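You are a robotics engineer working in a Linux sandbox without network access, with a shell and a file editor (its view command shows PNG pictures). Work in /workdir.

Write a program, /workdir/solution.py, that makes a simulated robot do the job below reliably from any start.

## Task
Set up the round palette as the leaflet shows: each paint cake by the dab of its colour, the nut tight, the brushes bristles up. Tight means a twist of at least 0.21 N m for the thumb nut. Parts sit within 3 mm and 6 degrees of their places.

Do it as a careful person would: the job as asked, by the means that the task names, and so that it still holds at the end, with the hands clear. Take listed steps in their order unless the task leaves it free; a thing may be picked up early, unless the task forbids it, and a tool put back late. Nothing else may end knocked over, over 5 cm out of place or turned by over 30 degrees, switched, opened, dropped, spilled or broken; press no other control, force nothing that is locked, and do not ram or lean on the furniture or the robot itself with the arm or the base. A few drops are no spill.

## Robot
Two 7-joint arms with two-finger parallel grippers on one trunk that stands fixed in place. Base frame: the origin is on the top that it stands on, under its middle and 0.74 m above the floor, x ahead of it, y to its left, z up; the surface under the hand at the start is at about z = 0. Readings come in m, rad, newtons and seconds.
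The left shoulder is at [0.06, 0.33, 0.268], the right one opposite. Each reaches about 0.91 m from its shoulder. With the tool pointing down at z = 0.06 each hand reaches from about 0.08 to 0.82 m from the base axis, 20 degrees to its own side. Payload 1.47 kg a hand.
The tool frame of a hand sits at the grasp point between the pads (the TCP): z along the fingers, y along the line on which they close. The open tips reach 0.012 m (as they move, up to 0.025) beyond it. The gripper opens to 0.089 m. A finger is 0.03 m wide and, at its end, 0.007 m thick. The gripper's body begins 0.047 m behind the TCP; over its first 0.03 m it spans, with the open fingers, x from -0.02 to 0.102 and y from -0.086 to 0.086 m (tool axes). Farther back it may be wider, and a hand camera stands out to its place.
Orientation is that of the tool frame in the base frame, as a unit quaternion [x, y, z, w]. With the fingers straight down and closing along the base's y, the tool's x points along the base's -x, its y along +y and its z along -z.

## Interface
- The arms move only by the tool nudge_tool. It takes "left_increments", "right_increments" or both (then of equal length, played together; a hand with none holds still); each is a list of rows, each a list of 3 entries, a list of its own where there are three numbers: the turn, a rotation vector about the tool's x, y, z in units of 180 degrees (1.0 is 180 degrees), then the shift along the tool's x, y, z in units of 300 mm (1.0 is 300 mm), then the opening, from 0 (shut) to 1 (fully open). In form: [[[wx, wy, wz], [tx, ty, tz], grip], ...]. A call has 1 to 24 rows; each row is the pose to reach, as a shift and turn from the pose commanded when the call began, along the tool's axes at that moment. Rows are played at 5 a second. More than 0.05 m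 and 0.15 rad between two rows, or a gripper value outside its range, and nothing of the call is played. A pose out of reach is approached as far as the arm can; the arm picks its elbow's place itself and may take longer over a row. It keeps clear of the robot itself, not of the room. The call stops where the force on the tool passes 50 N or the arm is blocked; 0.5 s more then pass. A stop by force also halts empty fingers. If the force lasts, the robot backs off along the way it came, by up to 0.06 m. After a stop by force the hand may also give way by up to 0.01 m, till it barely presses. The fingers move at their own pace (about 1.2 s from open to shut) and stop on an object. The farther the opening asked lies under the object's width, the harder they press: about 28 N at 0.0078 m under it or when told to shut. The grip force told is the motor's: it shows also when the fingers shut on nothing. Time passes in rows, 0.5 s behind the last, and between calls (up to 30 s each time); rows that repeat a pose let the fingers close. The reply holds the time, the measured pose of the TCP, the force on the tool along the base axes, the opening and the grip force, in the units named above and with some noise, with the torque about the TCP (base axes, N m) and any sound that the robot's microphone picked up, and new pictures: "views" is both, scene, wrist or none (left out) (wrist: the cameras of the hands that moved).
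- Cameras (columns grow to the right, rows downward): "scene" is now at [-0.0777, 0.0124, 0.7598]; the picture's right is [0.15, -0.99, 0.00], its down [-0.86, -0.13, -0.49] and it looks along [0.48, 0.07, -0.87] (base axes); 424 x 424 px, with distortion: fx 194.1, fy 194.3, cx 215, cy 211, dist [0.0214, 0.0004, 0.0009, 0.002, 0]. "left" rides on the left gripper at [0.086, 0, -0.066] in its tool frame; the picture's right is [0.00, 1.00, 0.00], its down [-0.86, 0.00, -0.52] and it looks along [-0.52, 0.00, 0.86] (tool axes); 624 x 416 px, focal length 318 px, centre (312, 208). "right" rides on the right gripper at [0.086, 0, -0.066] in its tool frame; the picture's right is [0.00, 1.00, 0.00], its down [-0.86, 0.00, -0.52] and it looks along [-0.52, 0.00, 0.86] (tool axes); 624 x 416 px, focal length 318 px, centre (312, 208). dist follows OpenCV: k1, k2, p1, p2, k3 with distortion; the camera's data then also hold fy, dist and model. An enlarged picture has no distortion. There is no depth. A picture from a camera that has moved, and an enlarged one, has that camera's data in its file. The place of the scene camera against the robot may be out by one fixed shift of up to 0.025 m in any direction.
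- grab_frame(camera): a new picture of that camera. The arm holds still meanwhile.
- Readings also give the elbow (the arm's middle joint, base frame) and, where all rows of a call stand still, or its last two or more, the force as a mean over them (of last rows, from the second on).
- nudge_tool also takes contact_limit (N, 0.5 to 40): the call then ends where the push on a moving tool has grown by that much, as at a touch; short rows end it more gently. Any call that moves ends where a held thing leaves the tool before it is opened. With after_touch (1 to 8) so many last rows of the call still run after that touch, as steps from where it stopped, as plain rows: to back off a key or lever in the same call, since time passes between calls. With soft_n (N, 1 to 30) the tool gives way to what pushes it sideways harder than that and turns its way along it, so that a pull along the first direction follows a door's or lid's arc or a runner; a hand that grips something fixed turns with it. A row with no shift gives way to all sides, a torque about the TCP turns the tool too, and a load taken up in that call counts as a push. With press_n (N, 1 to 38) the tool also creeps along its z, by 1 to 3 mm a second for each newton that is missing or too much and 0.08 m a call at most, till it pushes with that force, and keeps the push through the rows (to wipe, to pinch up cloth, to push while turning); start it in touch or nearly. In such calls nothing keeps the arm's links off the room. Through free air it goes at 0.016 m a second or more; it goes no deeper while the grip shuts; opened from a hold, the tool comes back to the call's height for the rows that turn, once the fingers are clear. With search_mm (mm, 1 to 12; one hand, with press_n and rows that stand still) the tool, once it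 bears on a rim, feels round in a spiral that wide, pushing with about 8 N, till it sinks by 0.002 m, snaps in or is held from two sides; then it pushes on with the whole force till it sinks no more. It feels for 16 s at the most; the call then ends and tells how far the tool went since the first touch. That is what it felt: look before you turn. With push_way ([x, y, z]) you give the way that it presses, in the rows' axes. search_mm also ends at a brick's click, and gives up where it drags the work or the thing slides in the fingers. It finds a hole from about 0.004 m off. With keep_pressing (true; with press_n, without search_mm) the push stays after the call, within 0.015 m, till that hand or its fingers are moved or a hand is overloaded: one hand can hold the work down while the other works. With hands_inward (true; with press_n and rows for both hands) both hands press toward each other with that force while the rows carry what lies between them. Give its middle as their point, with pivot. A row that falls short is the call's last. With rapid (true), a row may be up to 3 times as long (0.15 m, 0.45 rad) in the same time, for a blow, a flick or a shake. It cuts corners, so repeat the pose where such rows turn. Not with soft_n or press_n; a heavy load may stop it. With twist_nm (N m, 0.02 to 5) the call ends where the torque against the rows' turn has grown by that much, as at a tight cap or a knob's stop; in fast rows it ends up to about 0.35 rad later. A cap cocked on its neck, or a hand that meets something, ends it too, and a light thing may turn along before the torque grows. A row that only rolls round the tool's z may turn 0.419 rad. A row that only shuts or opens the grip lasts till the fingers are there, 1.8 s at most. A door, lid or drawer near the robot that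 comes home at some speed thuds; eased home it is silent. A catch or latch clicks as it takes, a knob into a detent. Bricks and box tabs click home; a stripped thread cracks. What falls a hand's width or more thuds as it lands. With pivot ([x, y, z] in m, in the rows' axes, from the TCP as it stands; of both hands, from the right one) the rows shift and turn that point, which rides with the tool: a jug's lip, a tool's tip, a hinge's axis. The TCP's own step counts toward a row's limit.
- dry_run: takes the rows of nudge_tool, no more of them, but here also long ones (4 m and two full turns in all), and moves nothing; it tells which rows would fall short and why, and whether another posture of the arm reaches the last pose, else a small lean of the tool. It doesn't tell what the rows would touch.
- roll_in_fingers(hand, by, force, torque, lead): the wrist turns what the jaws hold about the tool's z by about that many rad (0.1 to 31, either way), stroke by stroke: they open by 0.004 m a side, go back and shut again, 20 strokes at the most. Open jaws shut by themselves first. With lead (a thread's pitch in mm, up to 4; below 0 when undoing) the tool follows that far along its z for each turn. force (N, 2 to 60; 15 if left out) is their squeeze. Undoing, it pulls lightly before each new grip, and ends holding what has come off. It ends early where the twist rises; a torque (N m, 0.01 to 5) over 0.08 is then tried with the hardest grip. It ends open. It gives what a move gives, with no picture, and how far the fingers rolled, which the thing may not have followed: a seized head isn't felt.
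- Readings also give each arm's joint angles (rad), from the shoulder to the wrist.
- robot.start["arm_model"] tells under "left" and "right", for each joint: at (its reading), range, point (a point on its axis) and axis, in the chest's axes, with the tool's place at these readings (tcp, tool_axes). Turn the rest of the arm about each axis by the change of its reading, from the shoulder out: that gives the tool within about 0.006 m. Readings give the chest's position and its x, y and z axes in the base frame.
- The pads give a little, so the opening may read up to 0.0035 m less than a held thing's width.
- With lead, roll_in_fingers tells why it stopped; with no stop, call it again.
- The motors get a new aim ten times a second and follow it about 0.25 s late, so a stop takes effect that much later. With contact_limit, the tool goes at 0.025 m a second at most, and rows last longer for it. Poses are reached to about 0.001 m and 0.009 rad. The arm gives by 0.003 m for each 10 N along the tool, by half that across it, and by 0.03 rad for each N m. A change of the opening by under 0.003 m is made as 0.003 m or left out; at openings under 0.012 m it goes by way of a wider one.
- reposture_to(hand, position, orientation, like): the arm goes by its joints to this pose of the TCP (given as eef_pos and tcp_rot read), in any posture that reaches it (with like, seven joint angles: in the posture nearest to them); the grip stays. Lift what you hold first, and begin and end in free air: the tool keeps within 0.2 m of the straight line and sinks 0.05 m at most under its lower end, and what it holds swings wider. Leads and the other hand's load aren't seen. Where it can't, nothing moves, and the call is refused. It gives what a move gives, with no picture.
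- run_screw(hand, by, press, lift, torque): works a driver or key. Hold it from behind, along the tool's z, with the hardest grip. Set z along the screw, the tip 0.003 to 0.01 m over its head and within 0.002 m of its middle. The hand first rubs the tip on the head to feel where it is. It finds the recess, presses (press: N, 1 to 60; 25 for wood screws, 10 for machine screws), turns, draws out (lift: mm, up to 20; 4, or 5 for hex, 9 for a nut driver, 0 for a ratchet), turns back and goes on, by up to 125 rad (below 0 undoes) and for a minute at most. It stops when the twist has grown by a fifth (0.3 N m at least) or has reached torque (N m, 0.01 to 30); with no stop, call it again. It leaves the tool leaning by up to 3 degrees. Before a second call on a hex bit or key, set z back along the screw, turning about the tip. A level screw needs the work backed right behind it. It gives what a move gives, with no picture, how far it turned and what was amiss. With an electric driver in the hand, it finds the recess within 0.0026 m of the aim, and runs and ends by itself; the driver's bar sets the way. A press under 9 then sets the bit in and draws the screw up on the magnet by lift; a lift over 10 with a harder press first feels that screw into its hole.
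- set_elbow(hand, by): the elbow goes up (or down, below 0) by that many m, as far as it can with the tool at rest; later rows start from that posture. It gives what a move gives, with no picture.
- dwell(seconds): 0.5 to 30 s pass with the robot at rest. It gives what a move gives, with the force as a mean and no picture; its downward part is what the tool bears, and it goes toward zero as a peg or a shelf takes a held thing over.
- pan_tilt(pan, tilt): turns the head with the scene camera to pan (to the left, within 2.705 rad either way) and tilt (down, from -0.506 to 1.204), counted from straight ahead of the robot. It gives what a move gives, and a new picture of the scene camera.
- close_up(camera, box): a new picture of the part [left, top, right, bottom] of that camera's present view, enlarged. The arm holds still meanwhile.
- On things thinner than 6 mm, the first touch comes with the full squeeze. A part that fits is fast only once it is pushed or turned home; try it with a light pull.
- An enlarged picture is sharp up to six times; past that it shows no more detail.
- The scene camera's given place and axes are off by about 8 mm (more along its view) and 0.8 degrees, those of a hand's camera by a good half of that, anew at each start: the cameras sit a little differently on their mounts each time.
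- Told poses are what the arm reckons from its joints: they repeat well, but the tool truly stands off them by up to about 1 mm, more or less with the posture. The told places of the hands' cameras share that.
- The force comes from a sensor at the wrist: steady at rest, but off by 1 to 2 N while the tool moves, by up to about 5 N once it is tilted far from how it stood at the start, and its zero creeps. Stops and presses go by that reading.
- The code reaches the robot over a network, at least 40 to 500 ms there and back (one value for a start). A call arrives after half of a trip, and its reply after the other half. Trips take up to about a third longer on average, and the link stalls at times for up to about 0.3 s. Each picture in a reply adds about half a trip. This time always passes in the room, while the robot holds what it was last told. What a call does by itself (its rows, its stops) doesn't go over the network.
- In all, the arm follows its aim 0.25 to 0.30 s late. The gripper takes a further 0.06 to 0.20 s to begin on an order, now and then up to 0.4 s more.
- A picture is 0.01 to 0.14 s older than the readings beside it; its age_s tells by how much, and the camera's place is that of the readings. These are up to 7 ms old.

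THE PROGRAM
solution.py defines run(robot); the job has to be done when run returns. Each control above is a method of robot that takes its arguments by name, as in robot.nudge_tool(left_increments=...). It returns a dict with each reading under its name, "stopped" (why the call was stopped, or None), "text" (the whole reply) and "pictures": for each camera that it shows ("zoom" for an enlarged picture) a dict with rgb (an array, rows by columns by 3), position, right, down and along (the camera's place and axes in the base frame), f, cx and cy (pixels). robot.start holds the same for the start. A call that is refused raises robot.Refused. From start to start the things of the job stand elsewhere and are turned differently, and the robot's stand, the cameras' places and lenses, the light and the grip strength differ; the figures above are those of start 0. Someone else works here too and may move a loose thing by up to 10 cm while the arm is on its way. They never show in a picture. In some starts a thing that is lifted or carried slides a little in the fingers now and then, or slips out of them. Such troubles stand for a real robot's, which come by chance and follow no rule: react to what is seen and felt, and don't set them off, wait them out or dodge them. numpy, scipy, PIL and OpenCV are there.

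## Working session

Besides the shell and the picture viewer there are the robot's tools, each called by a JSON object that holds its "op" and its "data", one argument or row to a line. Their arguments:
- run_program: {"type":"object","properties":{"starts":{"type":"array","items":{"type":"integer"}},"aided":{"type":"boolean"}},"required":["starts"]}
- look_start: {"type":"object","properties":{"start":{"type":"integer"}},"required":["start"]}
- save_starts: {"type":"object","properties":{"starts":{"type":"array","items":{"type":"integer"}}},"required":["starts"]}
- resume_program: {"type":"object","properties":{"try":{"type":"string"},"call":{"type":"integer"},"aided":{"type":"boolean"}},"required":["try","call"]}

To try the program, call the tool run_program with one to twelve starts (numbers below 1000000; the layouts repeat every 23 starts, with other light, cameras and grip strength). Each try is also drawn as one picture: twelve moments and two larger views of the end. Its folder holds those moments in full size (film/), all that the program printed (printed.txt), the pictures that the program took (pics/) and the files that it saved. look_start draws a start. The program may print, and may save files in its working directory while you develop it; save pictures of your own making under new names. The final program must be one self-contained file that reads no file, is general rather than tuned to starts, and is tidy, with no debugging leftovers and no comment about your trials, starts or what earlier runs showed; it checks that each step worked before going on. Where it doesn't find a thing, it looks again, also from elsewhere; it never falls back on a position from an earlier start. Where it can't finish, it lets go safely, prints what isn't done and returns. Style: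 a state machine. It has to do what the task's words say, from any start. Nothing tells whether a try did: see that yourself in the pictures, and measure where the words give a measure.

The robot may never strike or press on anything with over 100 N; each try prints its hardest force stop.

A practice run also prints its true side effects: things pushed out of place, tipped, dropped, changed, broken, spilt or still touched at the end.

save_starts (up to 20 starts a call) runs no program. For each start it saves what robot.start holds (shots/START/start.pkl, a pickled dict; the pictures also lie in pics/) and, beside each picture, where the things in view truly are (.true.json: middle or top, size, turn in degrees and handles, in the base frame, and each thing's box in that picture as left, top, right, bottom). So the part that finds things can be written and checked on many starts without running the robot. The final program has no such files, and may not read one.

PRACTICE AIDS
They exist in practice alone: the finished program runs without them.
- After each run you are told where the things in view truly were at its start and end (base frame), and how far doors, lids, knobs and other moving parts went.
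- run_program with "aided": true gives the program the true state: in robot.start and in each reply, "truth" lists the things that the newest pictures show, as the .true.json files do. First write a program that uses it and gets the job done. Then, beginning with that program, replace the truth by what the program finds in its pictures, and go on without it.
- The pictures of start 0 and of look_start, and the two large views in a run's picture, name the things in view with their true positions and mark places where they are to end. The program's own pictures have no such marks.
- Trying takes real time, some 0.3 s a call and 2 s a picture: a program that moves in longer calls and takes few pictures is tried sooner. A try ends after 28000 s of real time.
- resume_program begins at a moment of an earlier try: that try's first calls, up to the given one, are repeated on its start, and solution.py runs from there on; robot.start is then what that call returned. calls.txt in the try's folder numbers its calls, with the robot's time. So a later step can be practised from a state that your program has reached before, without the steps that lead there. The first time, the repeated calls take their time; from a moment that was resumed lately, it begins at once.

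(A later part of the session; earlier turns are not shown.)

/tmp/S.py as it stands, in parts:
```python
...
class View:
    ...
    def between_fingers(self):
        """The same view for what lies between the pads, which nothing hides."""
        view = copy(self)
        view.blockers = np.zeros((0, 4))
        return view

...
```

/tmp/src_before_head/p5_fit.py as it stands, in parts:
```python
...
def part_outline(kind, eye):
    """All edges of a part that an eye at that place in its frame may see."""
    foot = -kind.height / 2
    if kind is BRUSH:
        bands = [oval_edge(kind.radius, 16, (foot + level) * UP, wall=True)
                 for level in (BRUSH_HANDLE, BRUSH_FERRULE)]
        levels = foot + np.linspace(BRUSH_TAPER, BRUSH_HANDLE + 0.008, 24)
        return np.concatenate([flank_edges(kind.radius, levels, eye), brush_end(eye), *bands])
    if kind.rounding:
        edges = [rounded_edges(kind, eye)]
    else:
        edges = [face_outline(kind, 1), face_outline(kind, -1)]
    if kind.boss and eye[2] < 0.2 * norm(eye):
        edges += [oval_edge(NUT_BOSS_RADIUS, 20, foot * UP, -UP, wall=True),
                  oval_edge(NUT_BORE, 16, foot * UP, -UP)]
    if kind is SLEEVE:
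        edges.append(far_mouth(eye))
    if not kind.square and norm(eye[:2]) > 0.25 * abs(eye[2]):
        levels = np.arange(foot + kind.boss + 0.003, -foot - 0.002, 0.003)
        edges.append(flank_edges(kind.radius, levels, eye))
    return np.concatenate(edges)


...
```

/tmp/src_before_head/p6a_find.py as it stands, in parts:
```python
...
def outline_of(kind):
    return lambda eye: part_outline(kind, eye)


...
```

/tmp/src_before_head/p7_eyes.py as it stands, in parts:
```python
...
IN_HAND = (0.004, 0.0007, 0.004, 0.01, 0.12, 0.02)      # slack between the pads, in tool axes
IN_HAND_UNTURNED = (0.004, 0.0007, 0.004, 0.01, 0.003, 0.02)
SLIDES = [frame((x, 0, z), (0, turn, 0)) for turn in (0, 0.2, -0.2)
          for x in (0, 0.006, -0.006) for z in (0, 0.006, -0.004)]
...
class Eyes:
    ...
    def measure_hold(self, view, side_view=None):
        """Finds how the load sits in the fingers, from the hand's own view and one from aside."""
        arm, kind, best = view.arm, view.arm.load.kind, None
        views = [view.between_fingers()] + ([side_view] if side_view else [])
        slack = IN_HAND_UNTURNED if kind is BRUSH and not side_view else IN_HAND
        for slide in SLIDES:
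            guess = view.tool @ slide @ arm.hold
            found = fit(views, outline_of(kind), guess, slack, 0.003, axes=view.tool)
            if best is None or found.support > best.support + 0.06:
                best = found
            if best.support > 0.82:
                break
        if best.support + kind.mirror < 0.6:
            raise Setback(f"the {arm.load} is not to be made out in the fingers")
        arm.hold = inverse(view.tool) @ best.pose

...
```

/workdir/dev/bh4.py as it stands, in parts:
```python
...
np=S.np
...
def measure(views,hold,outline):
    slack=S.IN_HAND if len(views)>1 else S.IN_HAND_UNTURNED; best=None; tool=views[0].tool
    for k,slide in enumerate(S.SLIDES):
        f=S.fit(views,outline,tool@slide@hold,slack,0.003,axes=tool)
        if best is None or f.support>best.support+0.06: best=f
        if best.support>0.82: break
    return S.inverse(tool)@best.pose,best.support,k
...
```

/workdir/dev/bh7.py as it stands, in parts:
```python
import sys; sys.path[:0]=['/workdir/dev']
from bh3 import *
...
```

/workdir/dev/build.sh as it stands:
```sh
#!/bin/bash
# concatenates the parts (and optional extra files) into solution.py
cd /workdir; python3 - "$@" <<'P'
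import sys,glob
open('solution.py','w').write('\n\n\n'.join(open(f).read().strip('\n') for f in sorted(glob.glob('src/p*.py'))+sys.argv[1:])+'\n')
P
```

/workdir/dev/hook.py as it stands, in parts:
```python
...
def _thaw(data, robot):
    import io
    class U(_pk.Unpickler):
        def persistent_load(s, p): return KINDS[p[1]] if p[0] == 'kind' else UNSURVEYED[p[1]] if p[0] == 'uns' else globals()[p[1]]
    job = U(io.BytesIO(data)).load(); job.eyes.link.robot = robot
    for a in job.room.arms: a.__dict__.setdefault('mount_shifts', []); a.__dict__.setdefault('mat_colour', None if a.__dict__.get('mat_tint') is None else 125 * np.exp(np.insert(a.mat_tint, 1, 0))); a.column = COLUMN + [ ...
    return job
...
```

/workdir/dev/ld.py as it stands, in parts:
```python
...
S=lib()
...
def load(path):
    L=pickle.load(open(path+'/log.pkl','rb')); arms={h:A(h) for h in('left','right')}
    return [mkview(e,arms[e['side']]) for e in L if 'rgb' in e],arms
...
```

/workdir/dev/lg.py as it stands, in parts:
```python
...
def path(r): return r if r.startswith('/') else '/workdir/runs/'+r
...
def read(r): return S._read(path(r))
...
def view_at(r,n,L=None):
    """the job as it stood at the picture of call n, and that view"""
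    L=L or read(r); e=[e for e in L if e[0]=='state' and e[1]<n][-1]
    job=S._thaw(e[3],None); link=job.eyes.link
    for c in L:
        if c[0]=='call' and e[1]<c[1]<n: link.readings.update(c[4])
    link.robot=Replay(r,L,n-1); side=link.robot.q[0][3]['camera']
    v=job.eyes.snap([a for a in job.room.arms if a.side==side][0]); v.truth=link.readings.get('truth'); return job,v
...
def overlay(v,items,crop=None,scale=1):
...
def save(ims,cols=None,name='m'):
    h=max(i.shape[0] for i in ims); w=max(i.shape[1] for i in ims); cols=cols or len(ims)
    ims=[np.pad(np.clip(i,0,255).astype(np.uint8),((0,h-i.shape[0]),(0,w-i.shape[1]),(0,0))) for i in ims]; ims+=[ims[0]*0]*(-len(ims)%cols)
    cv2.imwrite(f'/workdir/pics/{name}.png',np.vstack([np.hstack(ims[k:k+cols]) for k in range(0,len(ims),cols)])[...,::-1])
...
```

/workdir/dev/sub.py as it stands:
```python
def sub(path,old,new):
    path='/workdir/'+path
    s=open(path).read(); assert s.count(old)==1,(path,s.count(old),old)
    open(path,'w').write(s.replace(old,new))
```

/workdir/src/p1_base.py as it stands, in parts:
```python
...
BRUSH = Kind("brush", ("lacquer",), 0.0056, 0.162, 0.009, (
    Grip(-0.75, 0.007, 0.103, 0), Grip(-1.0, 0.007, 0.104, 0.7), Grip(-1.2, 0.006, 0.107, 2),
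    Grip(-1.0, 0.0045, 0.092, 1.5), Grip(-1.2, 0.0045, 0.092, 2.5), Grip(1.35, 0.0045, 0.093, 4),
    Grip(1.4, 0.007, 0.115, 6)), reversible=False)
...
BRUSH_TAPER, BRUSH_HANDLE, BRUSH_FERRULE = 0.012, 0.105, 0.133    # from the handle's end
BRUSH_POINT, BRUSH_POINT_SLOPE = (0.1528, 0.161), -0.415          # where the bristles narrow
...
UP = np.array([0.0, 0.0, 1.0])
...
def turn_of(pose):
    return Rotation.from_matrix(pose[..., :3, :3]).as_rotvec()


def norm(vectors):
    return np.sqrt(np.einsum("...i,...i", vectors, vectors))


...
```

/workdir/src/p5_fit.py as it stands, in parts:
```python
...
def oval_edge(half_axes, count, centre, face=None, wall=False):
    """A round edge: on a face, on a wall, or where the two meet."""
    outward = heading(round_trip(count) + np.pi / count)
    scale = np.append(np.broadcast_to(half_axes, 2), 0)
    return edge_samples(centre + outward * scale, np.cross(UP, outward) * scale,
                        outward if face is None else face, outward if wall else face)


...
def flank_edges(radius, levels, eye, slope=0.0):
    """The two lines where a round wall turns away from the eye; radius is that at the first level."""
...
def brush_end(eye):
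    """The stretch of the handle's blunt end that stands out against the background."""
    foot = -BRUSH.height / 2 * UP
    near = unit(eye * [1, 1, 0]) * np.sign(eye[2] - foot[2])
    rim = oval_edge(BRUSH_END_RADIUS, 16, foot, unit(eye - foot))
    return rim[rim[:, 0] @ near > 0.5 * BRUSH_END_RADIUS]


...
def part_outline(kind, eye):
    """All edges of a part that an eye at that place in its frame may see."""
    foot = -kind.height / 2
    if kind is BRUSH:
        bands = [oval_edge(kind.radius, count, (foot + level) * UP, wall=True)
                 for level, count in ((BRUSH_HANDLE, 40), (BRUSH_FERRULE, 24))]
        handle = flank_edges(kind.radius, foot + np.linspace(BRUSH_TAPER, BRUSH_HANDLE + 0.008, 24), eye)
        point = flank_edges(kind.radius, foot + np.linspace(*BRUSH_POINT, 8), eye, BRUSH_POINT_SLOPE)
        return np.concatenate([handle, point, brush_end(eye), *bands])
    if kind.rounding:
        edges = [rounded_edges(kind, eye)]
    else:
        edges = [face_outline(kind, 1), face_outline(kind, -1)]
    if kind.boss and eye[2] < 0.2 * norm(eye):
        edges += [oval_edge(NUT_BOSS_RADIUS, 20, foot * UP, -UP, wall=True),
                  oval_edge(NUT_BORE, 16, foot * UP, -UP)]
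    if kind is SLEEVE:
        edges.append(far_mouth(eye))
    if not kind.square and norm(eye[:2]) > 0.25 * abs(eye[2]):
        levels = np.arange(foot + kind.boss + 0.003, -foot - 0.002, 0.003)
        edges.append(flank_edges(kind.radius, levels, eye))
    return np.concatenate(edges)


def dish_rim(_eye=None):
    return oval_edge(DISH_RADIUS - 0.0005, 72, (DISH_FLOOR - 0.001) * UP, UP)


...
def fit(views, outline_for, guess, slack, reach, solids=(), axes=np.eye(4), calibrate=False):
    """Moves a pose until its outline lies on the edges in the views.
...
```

```bash
cd /workdir; sed -n 40,50p src/p6a_find.py; python3 - <<'P'
import sys; sys.path[:0]=['/workdir/dev']
from sub import sub
sub('src/p5_fit.py','''        bands = [oval_edge(kind.radius, count, (foot + level) * UP, wall=True)
                 for level, count in ((BRUSH_HANDLE, 40), (BRUSH_FERRULE, 24))]
        handle = flank_edges(kind.radius, foot + np.linspace(BRUSH_TAPER, BRUSH_HANDLE + 0.008, 24), eye)
        point = flank_edges(kind.radius, foot + np.linspace(*BRUSH_POINT, 8), eye, BRUSH_POINT_SLOPE)
        return np.concatenate([handle, point, brush_end(eye), *bands])
''','''        bands = [oval_edge(kind.radius, 16, (foot + level) * UP, wall=True)
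                 for level in (BRUSH_HANDLE, BRUSH_FERRULE)]
        levels = foot + np.linspace(BRUSH_TAPER, BRUSH_HANDLE + 0.008, 24)
        return np.concatenate([flank_edges(kind.radius, levels, eye), brush_end(eye), *bands])
''')
sub('src/p5_fit.py','''def dish_rim(_eye=None):''','''def held_outline(kind, eye):
    """The outline of a load. A brush gets more of the edges that tell how far it has slid lengthwise."""
    edges, foot = [part_outline(kind, eye)], -kind.height / 2
    if kind is BRUSH:
        edges += [oval_edge(kind.radius, 24, (foot + BRUSH_HANDLE) * UP, wall=True),
                  flank_edges(kind.radius, foot + np.linspace(*BRUSH_POINT, 8), eye, BRUSH_POINT_SLOPE)]
    return np.concatenate(edges)


def dish_rim(_eye=None):''')
sub('src/p7_eyes.py','''            found = fit(views, outline_of(kind), guess, slack, 0.003, axes=view.tool)''','''            found = fit(views, partial(held_outline, kind), guess, slack, 0.003, axes=view.tool)''')
P
sed -i "s/^VAR=.*/VAR={'src':S.partial(S.held_outline,S.BRUSH)}/" dev/bh7.py
export OMP_NUM_THREADS=1 OPENBLAS_NUM_THREADS=1; time python3 dev/bh7.py; python3 dev/bh5.py; diff -r /tmp/src_before_head src
```

```text
class Sighting:
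    pose: np.ndarray
    colour: str
    merit: float


def outline_of(kind):
    return lambda eye: part_outline(kind, eye)


def resting(kind, level=0.0):
===== src
1 164 support [0.74 0.84 0.88 0.94] repeat [ 0.1  2.1  5.9 18.9] n>2: 17 vs nominal mean [ 0.1  -0.09  0.16] sd [0.61 1.95 0.63] max [ 2.6 19.9  2.2]
2 131 support [0.7  0.77 0.87 0.93] repeat [0.  0.5 1.8 6.2] n>2: 3 vs nominal mean [ 0.   -0.14  0.09] sd [0.68 2.36 0.57] max [ 4.6 11.6  1.8]
own vs side 131 [0.05 0.02 0.04] [0.6  2.75 0.38] [ 4.2 16.8  1.5]
vs used [ 0.02 -0.1  -0.01] [0.13 0.44 0.07] [1.  3.1 0.4] gap -0.27 0.45
027_start69 [528] RELEASE 6.1 vs used [ 0.2 -1.8  0. ] vs nominal [0.3 0.3 0.9] 0.95
027_start77 [458] RECOVER 77.2 vs used [ 0.3 -2.9  0. ] vs nominal [-0.2  0.2 -0.2] 0.94
027_start79 [538, 542] RELEASE 7.2 vs used [-0.   0.1  0.1] vs nominal [-0.1  0.3 -0.3] 0.93
027_start79 [668, 671] RECOVER 10.7 vs used [ 5.2  1.  -0. ] vs nominal [ 4.6 -8.6  0.7] 0.76
028_start100 [513, 516] RECOVER 77.8 vs used [-0.   0.2  0. ] vs nominal [ 0.4  2.2 -0.9] 0.88
028_start98 [479, 481] RECOVER 77.2 vs used [0.2 0.3 0.2] vs nominal [ 0.3 -1.9  0.8] 0.91
028_start98 [498, 500] RELEASE 8.1 vs used [-0.  -0.1  0. ] vs nominal [ 0.2 -2.6  0.5] 0.88
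034_start257 [591, 594] RELEASE 4.7 vs used [1.2 0.5 0.3] vs nominal [-2.   2.4  0.7] 0.81
034_start284 [525] RELEASE 7.5 vs used [ 0.2 -2.2 -0. ] vs nominal [0.2 0.9 0.4] 0.96
034_start421 [575] RECOVER 76.6 vs used [ 0.7 -2.   0.1] vs nominal [-0.   1.9 -0.4] 0.96
034_start96 [567, 570] RECOVER -4.4 vs used [  4.5 -14.6  -1.8] vs nominal [-0.2 -4.3  0.6] 0.7
034_start96 [584, 587] RECOVER 11.1 vs used [-12.1  -0.8   0.1] vs nominal [ -0.3 -11.4   1.8] 0.7
034_start96 [643, 646] RELEASE 8.9 vs used [ 0.1 -0.1  0.2] vs nominal [ 1.5 -2.9  0.3] 0.93
diff -r /tmp/src_before_head/p1_base.py src/p1_base.py
92a93
> BRUSH_POINT, BRUSH_POINT_SLOPE = (0.1528, 0.161), -0.415          # where the bristles narrow
diff -r /tmp/src_before_head/p5_fit.py src/p5_fit.py
37,39c37,39
< def flank_edges(radius, levels, eye):
<     """The two lines where a cylinder's wall turns away from the eye."""
<     spread = np.arccos(min(radius / norm(eye[:2]), 1))
---
> def flank_edges(radius, levels, eye, slope=0.0):
>     """The two lines where a round wall turns away from the eye; radius is that at the first level."""
>     spread = np.arccos(np.clip((radius + slope * (eye[2] - levels[0])) / norm(eye[:2]), -1, 1))
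41,42c41,43
<     points = outward * radius + np.outer(np.tile(levels, 2), UP)
<     return edge_samples(points, UP, unit(eye - points), unit(eye - points))
---
>     levels = np.tile(levels, 2)[:, None]
>     points = outward * (radius + slope * (levels - levels[0])) + levels * UP
>     return edge_samples(points, UP + slope * outward, unit(eye - points), unit(eye - points))
109a111,119
>     return np.concatenate(edges)
> 
> 
> def held_outline(kind, eye):
>     """The outline of a load. A brush gets more of the edges that tell how far it has slid lengthwise."""
>     edges, foot = [part_outline(kind, eye)], -kind.height / 2
>     if kind is BRUSH:
>         edges += [oval_edge(kind.radius, 24, (foot + BRUSH_HANDLE) * UP, wall=True),
>                   flank_edges(kind.radius, foot + np.linspace(*BRUSH_POINT, 8), eye, BRUSH_POINT_SLOPE)]
diff -r /tmp/src_before_head/p7_eyes.py src/p7_eyes.py
142c142
<             found = fit(views, outline_of(kind), guess, slack, 0.003, axes=view.tool)
---
>             found = fit(views, partial(held_outline, kind), guess, slack, 0.003, axes=view.tool)
real	0m18.340s
user	0m30.640s
sys	0m1.166s
```

```bash
cd /workdir; python3 - <<'P'
import sys; sys.path[:0]=['/workdir/dev']
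from sub import sub
sub('src/p7_eyes.py','''        """Finds how the load sits in the fingers, from the hand's own view and one from aside."""
        arm, kind, best = view.arm, view.arm.load.kind, None
        views = [view.between_fingers()] + ([side_view] if side_view else [])
        slack = IN_HAND_UNTURNED if kind is BRUSH and not side_view else IN_HAND
        for slide in SLIDES:
            guess = view.tool @ slide @ arm.hold
            found = fit(views, partial(held_outline, kind), guess, slack, 0.003, axes=view.tool)
            if best is None or found.support > best.support + 0.06:
''','''        """Finds how the load sits in the fingers, from the hand's own view and one from aside.

        The hand's own view hardly shows a brush's turn, so it is believed only on strong evidence.
        """
        arm, kind, best = view.arm, view.arm.load.kind, None
        views = [view.between_fingers()] + ([side_view] if side_view else [])
        slack, doubt = (IN_HAND_UNTURNED, 0.5) if kind is BRUSH and not side_view else (IN_HAND, 0)
        for slide in SLIDES:
            guess = view.tool @ slide @ arm.hold
            found = fit(views, partial(held_outline, kind), guess, slack, 0.003, axes=view.tool)
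            if best is None or found.support > best.support + 0.06 + doubt * norm(turn_of(slide)):
''')
sub('dev/bh4.py','f.support>best.support+0.06:','f.support>best.support+0.06+(len(views)==1)*0.5*S.norm(S.turn_of(slide)):')
P
export OMP_NUM_THREADS=1 OPENBLAS_NUM_THREADS=1; python3 dev/bh7.py; python3 dev/bh5.py | head -5; python3 dev/lint.py 105
python3 - <<'P'
import sys; sys.path[:0]=['/workdir/dev']
from lg import *
r='034_start368'; L=read(r)
for e in L:
    if e[0]=='state' and 480<=e[1]<=545:
        job=S._thaw(e[3],None); h=job.arm.hold
        print(e[1],e[2],np.round(h[:3,3]*1000,1),np.round(h[:3,2],3),np.round(job.room.dish[:2,3]*1e3,1))
ims=[]
for n in (496,500,502,504,517,520):
    job,v=view_at(r,n); e=[e for e in L if e[0]=='state' and e[1]>=n][0]; h=S._thaw(e[3],None).arm.hold
    ims.append(overlay(v.between_fingers(),[(S.outline_of(S.NUT),v.tool@h,())],(232,180,392,380),4))
save(ims,3)
P
```

```text
===== src
1 164 support [0.7  0.84 0.88 0.94] repeat [ 0.1  2.1  5.9 18.9] n>2: 17 vs nominal mean [0.12 0.02 0.16] sd [0.63 1.19 0.64] max [2.6 5.2 2.2]
2 131 support [0.7  0.77 0.87 0.93] repeat [0.  0.5 1.8 6.2] n>2: 3 vs nominal mean [ 0.   -0.14  0.09] sd [0.68 2.36 0.57] max [ 4.6 11.6  1.8]
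own vs side 131 [0.1  0.16 0.04] [0.59 2.77 0.4 ] [ 4.2 16.8  1.8]
vs used [ 0.02 -0.1  -0.01] [0.13 0.44 0.07] [1.  3.1 0.4] gap -0.27 0.45
LONG 2370 143 s.r = robot; s.start = robot.start; s.Refused = robot.Refused; s.n = 0
LONG 2387 107 link = job.eyes.link; robot = link.robot; pics = link.readings.pop('pi
LONG 2392 126 if isinstance(o, type) and globals().get(o.__name__) is o and o.__modu
LONG 2398 131 def persistent_load(s, p): return KINDS[p[1]] if p[0] == 'kind' else U
LONG 2400 242 for a in job.room.arms: a.__dict__.setdefault('mount_shifts', []); a._
LONG 2418 134 if _OPT['stop_after'] is not None and sum(s.part is not None for s in 
LONG 2421 112 print('calls', rec.n, 'sim', round(rec.t), 'real', round(_tm.time() - 
UNUSED arg dish_rim _eye
UNUSED arg dish_outline _eye
UNUSED local _freeze pics
UNUSED arg _freeze s
UNUSED arg _thaw s
UNUSED def survey
UNUSED def choose
UNUSED def search
UNUSED def approach
UNUSED def carry
UNUSED def align
UNUSED def tighten
UNUSED def release
UNUSED def verify
UNUSED def set_down
UNUSED def recover
UNUSED def review
UNUSED def finish
UNUSED import os
UNUSED arg slim s
UNUSED name pics 2387
UNUSED def persistent_id
UNUSED arg persistent_id s
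UNUSED def persistent_load
UNUSED arg persistent_load s
lines 2436 triple blanks 0
480 CHOOSE [-6.5  0.  19.1] [-0.831  0.     0.556] [387.9  33.1]
480 APPROACH [-6.5  0.  19.1] [-0.831  0.     0.556] [387.9  33.1]
485 GRASP [-0.9  0.  22.5] [-0.717  0.    -0.697] [387.9  33.1]
489 CARRY [-0.9  0.  22.5] [-0.717  0.    -0.697] [387.9  33.1]
495 ALIGN [-0.9  0.  22.5] [-0.717  0.    -0.697] [387.9  33.1]
496 RECOVER [ 3.1  0.2 18.6] [-0.736 -0.006 -0.676] [387.9  33.1]
498 CARRY [ 3.1  0.2 18.6] [-0.736 -0.006 -0.676] [387.9  33.1]
501 ALIGN [ 2.5 -0.2 21.7] [-0.687  0.005 -0.727] [387.   31.5]
504 INSERT [ 6.6 -0.8 19.2] [-0.744 -0.046 -0.666] [385.9  31.8]
513 RECOVER [ 6.6 -0.8 19.2] [-0.744 -0.046 -0.666] [385.9  31.8]
515 CARRY [ 6.6 -0.8 19.2] [-0.744 -0.046 -0.666] [385.9  31.8]
519 ALIGN [ 2.1 -0.2 22.5] [-0.855  0.001 -0.518] [387.   31.3]
522 INSERT [ 4.  -0.5 20.7] [-0.86  -0.017 -0.51 ] [387.   31.3]
530 RELEASE [ 4.  -0.5 20.7] [-0.86  -0.017 -0.51 ] [387.   31.3]
532 VERIFY [ 4.  -0.5 20.7] [-0.86  -0.017 -0.51 ] [387.   31.3]
536 CHOOSE [ 4.  -0.5 20.7] [-0.86  -0.017 -0.51 ] [386.5  31.5]
536 TIGHTEN [ 4.  -0.5 20.7] [-0.86  -0.017 -0.51 ] [386.5  31.5]
```

View /workdir/pics/m.png

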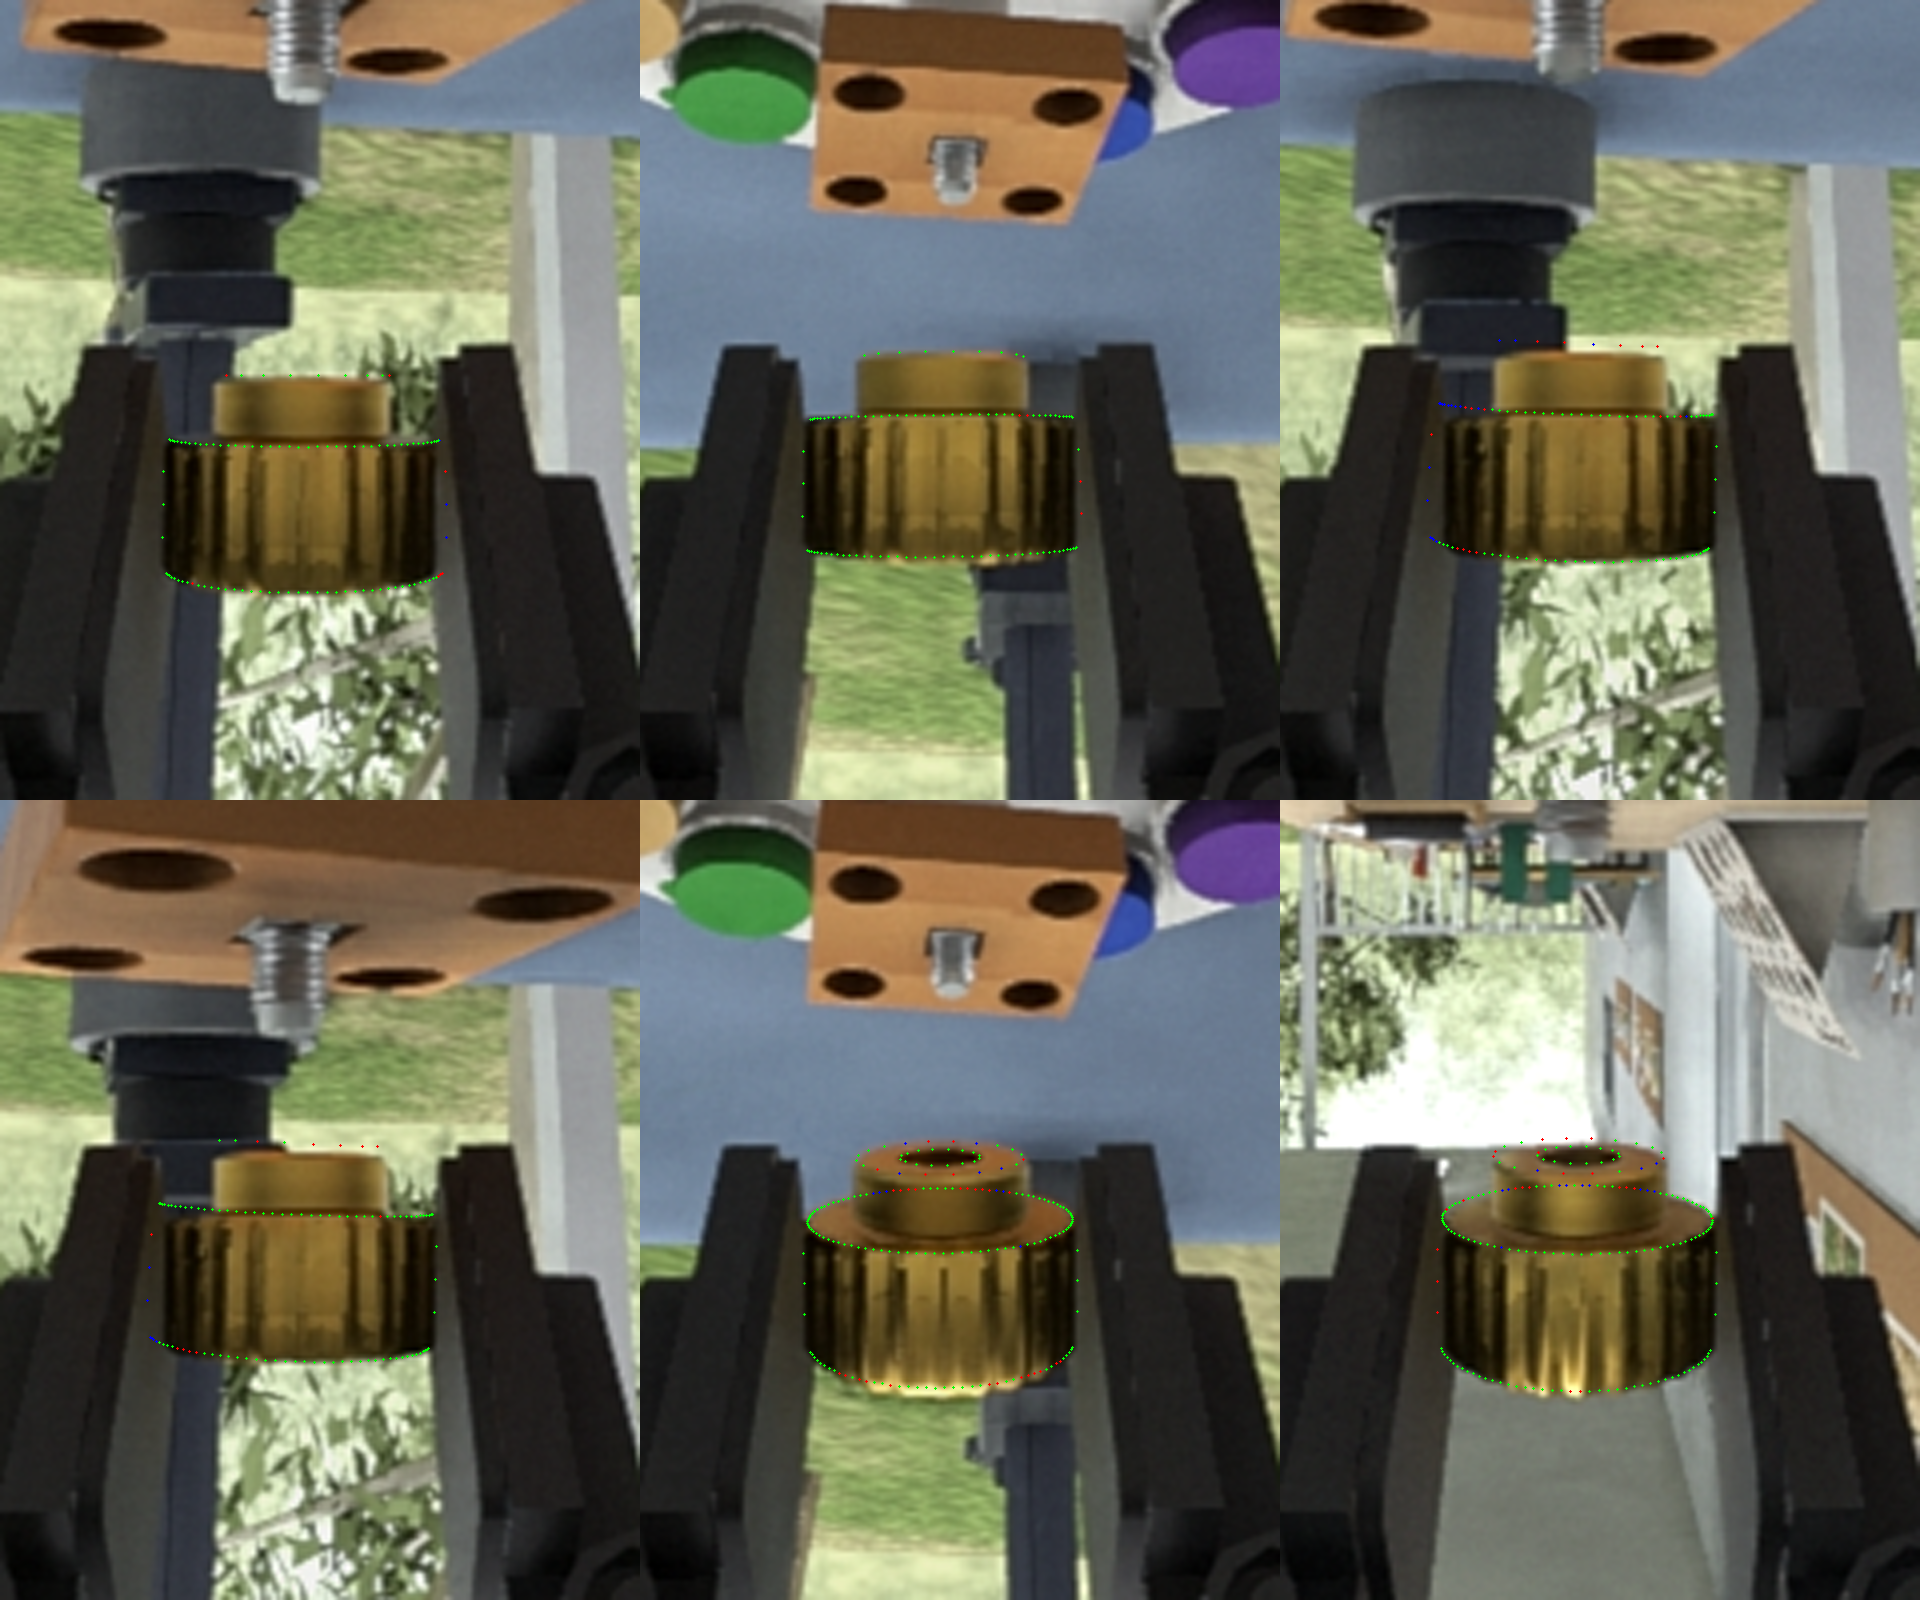

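```bash
cd /workdir; bash dev/build.sh; python3 dev/lint.py 105; python3 -c "import ast,sys; ast.parse(open('solution.py').read())"; grep -n "open(\|pickle\|_OPT\|DEV\|truth\|trial\|start [0-9]" solution.py; sed -n 1,30p solution.py; sed -n 110,362p solution.py
```

```text
UNUSED arg dish_rim _eye
UNUSED arg dish_outline _eye
UNUSED def survey
UNUSED def choose
UNUSED def search
UNUSED def approach
UNUSED def grasp
UNUSED def carry
UNUSED def align
UNUSED def tighten
UNUSED def release
UNUSED def verify
UNUSED def set_down
UNUSED def recover
UNUSED def review
UNUSED def finish
lines 2374 triple blanks 0
675:            if leg not in checked and not is_open(*nodes[list(leg)]):
853:        def is_open(start, end):
861:        if is_open(*ends):
1580:        trials = poses[:, None] @ middle @ frame(shifts, turns / lever) @ inverse(middle)
1581:        scores = coverage(redrawn_views, kind, trials.reshape(-1, 4, 4))[0].reshape(len(poses), -1)
1582:        poses = trials[np.arange(len(poses)), scores.argmax(1)]
"""Sets up the round palette as its leaflet shows.

The hand cameras survey the table and are calibrated on the dish. A state machine then takes
the parts in the leaflet's order: it locates a part, grips it, measures how it sits in the
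fingers and where the dish stands, inserts it by feel and checks by eye that it is seated.
Lengths are in m, angles in rad; poses are 4 x 4 matrices in the base frame.
"""
from contextlib import suppress
from copy import copy
from dataclasses import dataclass
from enum import Enum, auto
from functools import partial

import cv2
import numpy as np
from scipy import ndimage, stats
from scipy.optimize import least_squares, linear_sum_assignment
from scipy.sparse.csgraph import dijkstra
from scipy.spatial.transform import Rotation

# ---------------------------------------------------------------------------------------------
# The kit
# ---------------------------------------------------------------------------------------------


@dataclass(frozen=True)
class Grip:
    """A way to hold an upright part: the fingers close along its y."""
    pitch: float        # of the fingers from straight down; above 0 the camera is on top
    depth: float        # how far the fingers' leading corner passes the part's axis

# ---------------------------------------------------------------------------------------------
# Geometry
# ---------------------------------------------------------------------------------------------

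UP = np.array([0.0, 0.0, 1.0])


class Setback(Exception):
    """A step could not be carried out; the state machine tries it afresh."""


class NoWay(Setback):
    """A move could not be planned or was refused; nothing has moved."""


def frame(position=(0, 0, 0), turn=(0, 0, 0)):
    """Pose(s) from position(s) and rotation vector(s)."""
    position, turn = np.broadcast_arrays(np.asarray(position, float), np.asarray(turn, float))
    pose = np.tile(np.eye(4), position.shape[:-1] + (1, 1))
    matrices = Rotation.from_rotvec(turn.reshape(-1, 3).copy()).as_matrix()
    pose[..., :3, :3] = matrices.reshape(position.shape + (3,))
    pose[..., :3, 3] = position
    return pose


OVERTURNED = frame(turn=(np.pi, 0, 0))


def yawed(angles):
    return frame(turn=np.multiply.outer(angles, UP))


def moved(pose, shift):
    """The pose(s) shifted along the base axes."""
    return frame(shift) @ pose


def inverse(pose):
    return np.linalg.inv(pose)


def apply(pose, points):
    """Points (n, 3) carried by pose(s) (..., 4, 4)."""
    return points @ np.swapaxes(pose[..., :3, :3], -1, -2) + pose[..., None, :3, 3]


def turn_of(pose):
    return Rotation.from_matrix(pose[..., :3, :3]).as_rotvec()


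def norm(vectors):
    return np.sqrt(np.einsum("...i,...i", vectors, vectors))


def unit(vectors):
    return vectors / np.maximum(norm(vectors), 1e-12)[..., None]


def round_trip(count):
    return np.arange(count) * 2 * np.pi / count


def heading(angles):
    return np.stack([np.cos(angles), np.sin(angles), np.zeros_like(angles)], -1)


SPOKES = heading(round_trip(len(DAB_ORDER)))      # toward the wells and dabs, in the dish's frame


def bearing_of(pose):
    """The direction in which the pose's z points, seen from above."""
    return np.arctan2(pose[1, 2], pose[0, 2])


def between(start, end, shares):
    """Poses on the straight way from start to end."""
    shares = np.asarray(shares, float)[:, None]
    step = inverse(start) @ end
    return start @ frame(shares * step[:3, 3], shares * turn_of(step))


def aligned(pose, axis):
    """The pose turned about its origin, the shortest way, until its z lies along axis."""
    cross = np.cross(pose[:3, 2], axis)
    angle = np.arctan2(norm(cross), pose[:3, 2] @ axis)
    about = unit(cross) if norm(cross) > 1e-9 else pose[:3, 0]
    result = frame(turn=about * angle) @ pose
    result[:3, 3] = pose[:3, 3]
    return result


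def levelled(pose, level):
    """The pose set upright at that height."""
    return moved(aligned(pose, UP), (level - pose[2, 3]) * UP)


@dataclass(eq=False)
class Solid:
    """A cylinder about its pose's z, or a box where two half widths are given."""
    pose: np.ndarray
    half_width: object
    half_height: float

    def distance(self, points):
        local = np.abs((points - self.pose[:3, 3]) @ self.pose[:3, :3])
        if np.ndim(self.half_width):
            excess = local - [*self.half_width, self.half_height]
        else:
            excess = np.stack([norm(local[..., :2]) - self.half_width,
                               local[..., 2] - self.half_height], -1)
        return norm(np.maximum(excess, 0)) + np.minimum(excess.max(-1), 0)

    @property
    def reach(self):
        return np.hypot(np.linalg.norm(self.half_width), self.half_height)


def solid_of(kind, pose, margin=0.0):
    radius = kind.radius + margin
    return Solid(pose, (radius, radius) if kind.square else radius, kind.height / 2 + margin)


def nearest(solids, points, within=0.15):
    """Distance from each point to the nearest solid; solids farther off are skipped."""
    flat = points.reshape(-1, 3)
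    result = np.full(len(flat), within)
    for solid in solids:
        near = norm(flat - solid.pose[:3, 3]) < solid.reach + within
        if near.any():
            result[near] = np.minimum(result[near], solid.distance(flat[near]))
    return result.reshape(points.shape[:-1])


@dataclass(eq=False)
class Part:
    """One part of the kit, and what is known of it."""
    kind: Kind
    colour: str
    pose: np.ndarray = None     # where it was seen last
    merit: float = 0.0          # how sure that sighting was
    rest: Solid = None          # the rest that a brush lies on
    seat: np.ndarray = None     # its place in the dish's frame, once it is in
    upset: bool = False         # whether it may lie any way up, on anything
    attempts: int = 0

    def __str__(self):
        return f"{self.colour} {self.kind.name}" if self.kind is CAKE else self.kind.name

    def lose(self):
        """Notes that only a close look can tell where the part is."""
        self.merit, self.upset, self.seat = 0.0, True, None


@dataclass(eq=False)
class Slot:
    """Where a part belongs."""
    kind: Kind
    colour: str
    pose: np.ndarray            # in the dish's frame
    mouth: float                # how far over its seat the part first meets the well, post or hole
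    screwed: bool = False       # whether the part of the step before is screwed down to it
    part: Part = None           # what fills it

    def __str__(self):
        return str(Part(self.kind, self.colour)) + " (screwed tight)" * self.screwed

    @property
    def rise(self):
        """How far over its seat the part arrives: clear of the post and of the brushes."""
        if self.kind is BRUSH:
            return BRUSH.height + 0.03
        return max(self.mouth + 0.03, CRUISE - self.pose[2, 3] + self.kind.height / 2)

    def is_for(self, part):
        return part.kind is self.kind and part.colour == self.colour

    def holds(self, pose):
        """Whether a part at that pose in the dish's frame sits in this slot."""
        error = inverse(self.pose) @ matched(self.kind, pose, self.pose)
        shift = np.hypot(norm(error[:2, 3]), max(error[2, 3], 0))
        return (shift < (BRUSH_SEAT_SHIFT if self.kind is BRUSH else SEAT_SHIFT)
                and norm(turn_of(error)) < SEAT_TURN)


def leaflet_slots():
    """The places of all parts, in the order of the leaflet's steps."""
    def slot(kind, colour, foot, mouth, spot=(0, 0, 0), screwed=False):
        return Slot(kind, colour, frame(spot + (foot + kind.height / 2) * UP), mouth - foot, screwed)

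    wells = dict(zip(DAB_ORDER, SPOKES * WELL_RING))
    lower_plate = DISH_FLOOR + PLATE.height
    return [*[slot(CAKE, colour, DISH_FLOOR, WELL_RIM, wells[colour]) for colour in CAKE_ORDER],
            slot(PLATE, "wood", DISH_FLOOR, POST_TOP),
            slot(SLEEVE, "steel", lower_plate, POST_TOP),
            slot(PLATE, "wood", lower_plate + SLEEVE.height, POST_TOP),
            slot(NUT, "brass", THREAD_START, POST_TOP),
            slot(NUT, "brass", POST_SHOULDER, POST_TOP, screwed=True),
            *[slot(BRUSH, "lacquer", DISH_FLOOR, POST_SHOULDER, hole) for hole in PLATE_HOLES]]


def matched(kind, pose, like):
    """Of the poses in which a part looks as it does at pose, the one that is nearest to like."""
    if kind.reversible and pose[:3, 2] @ like[:3, 2] < 0:
        pose = pose @ OVERTURNED
    turn = inverse(pose) @ like
    spin = np.arctan2(turn[1, 0] - turn[0, 1], turn[0, 0] + turn[1, 1])
    return pose @ yawed(np.round(spin / (np.pi / 2)) * np.pi / 2 if kind.square else spin)


def balls_of(kind, pose):
    """Balls (x, y, z, radius) that fill a part."""
    size = min(kind.radius, kind.height / 2, 0.007)
    spread, top = kind.radius - size, kind.height / 2 - size
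    ring = heading(round_trip(8)) * spread
    if kind.square:
        ring[1::2] *= np.sqrt(2)
    ring = np.vstack([ring, np.zeros(3)]) if spread > 0 else np.zeros((1, 3))
    levels = np.linspace(-top, top, int(np.ceil(top / size)) + 1)
    centres = apply(pose, np.concatenate([ring + level * UP for level in levels]))
    return np.c_[centres, np.full(len(centres), size)]


def skin_of(kind, count=50):
    """Spots spread over a part's body, and their normals times the areas that they stand for."""
    low, high = kind.span
    shares = (np.arange(count)[:, None] + 0.5) / count
    outward = heading(np.arange(count) * np.pi * (3 - np.sqrt(5)))
    rim = outward / np.abs(outward).max(1, keepdims=True) if kind.square else outward
    wall = rim * kind.radius + (low + shares * (high - low)) * UP
    face = rim * kind.radius * np.sqrt(shares)
    spots = [wall, face + low * UP, face + high * UP]
    normals = [2 * (high - low) * (np.trunc(rim) if kind.square else rim),
               *(np.tile(side * kind.radius * UP, (count, 1)) for side in (-1, 1))]
    return np.vstack(spots), np.vstack(normals) * np.pi * kind.radius / count


def ball_gap(first, second):
    """Least gap between two sets of balls (..., n, 4) and (..., m, 4)."""
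    centres, others = first[..., :3], second[..., :3]
    squares = (norm(centres)[..., :, None] ** 2 + norm(others)[..., None, :] ** 2
               - 2 * centres @ np.swapaxes(others, -1, -2))
    gaps = np.sqrt(np.maximum(squares, 0)) - first[..., :, None, 3] - second[..., None, :, 3]
    return gaps.min((-1, -2))


def carried(pose, balls):
    """Balls (n, 4) carried by pose(s)."""
    centres = apply(pose, balls[:, :3])
    return np.concatenate([centres, np.broadcast_to(balls[:, 3:], centres.shape[:-1] + (1,))], -1)


# ---------------------------------------------------------------------------------------------
```

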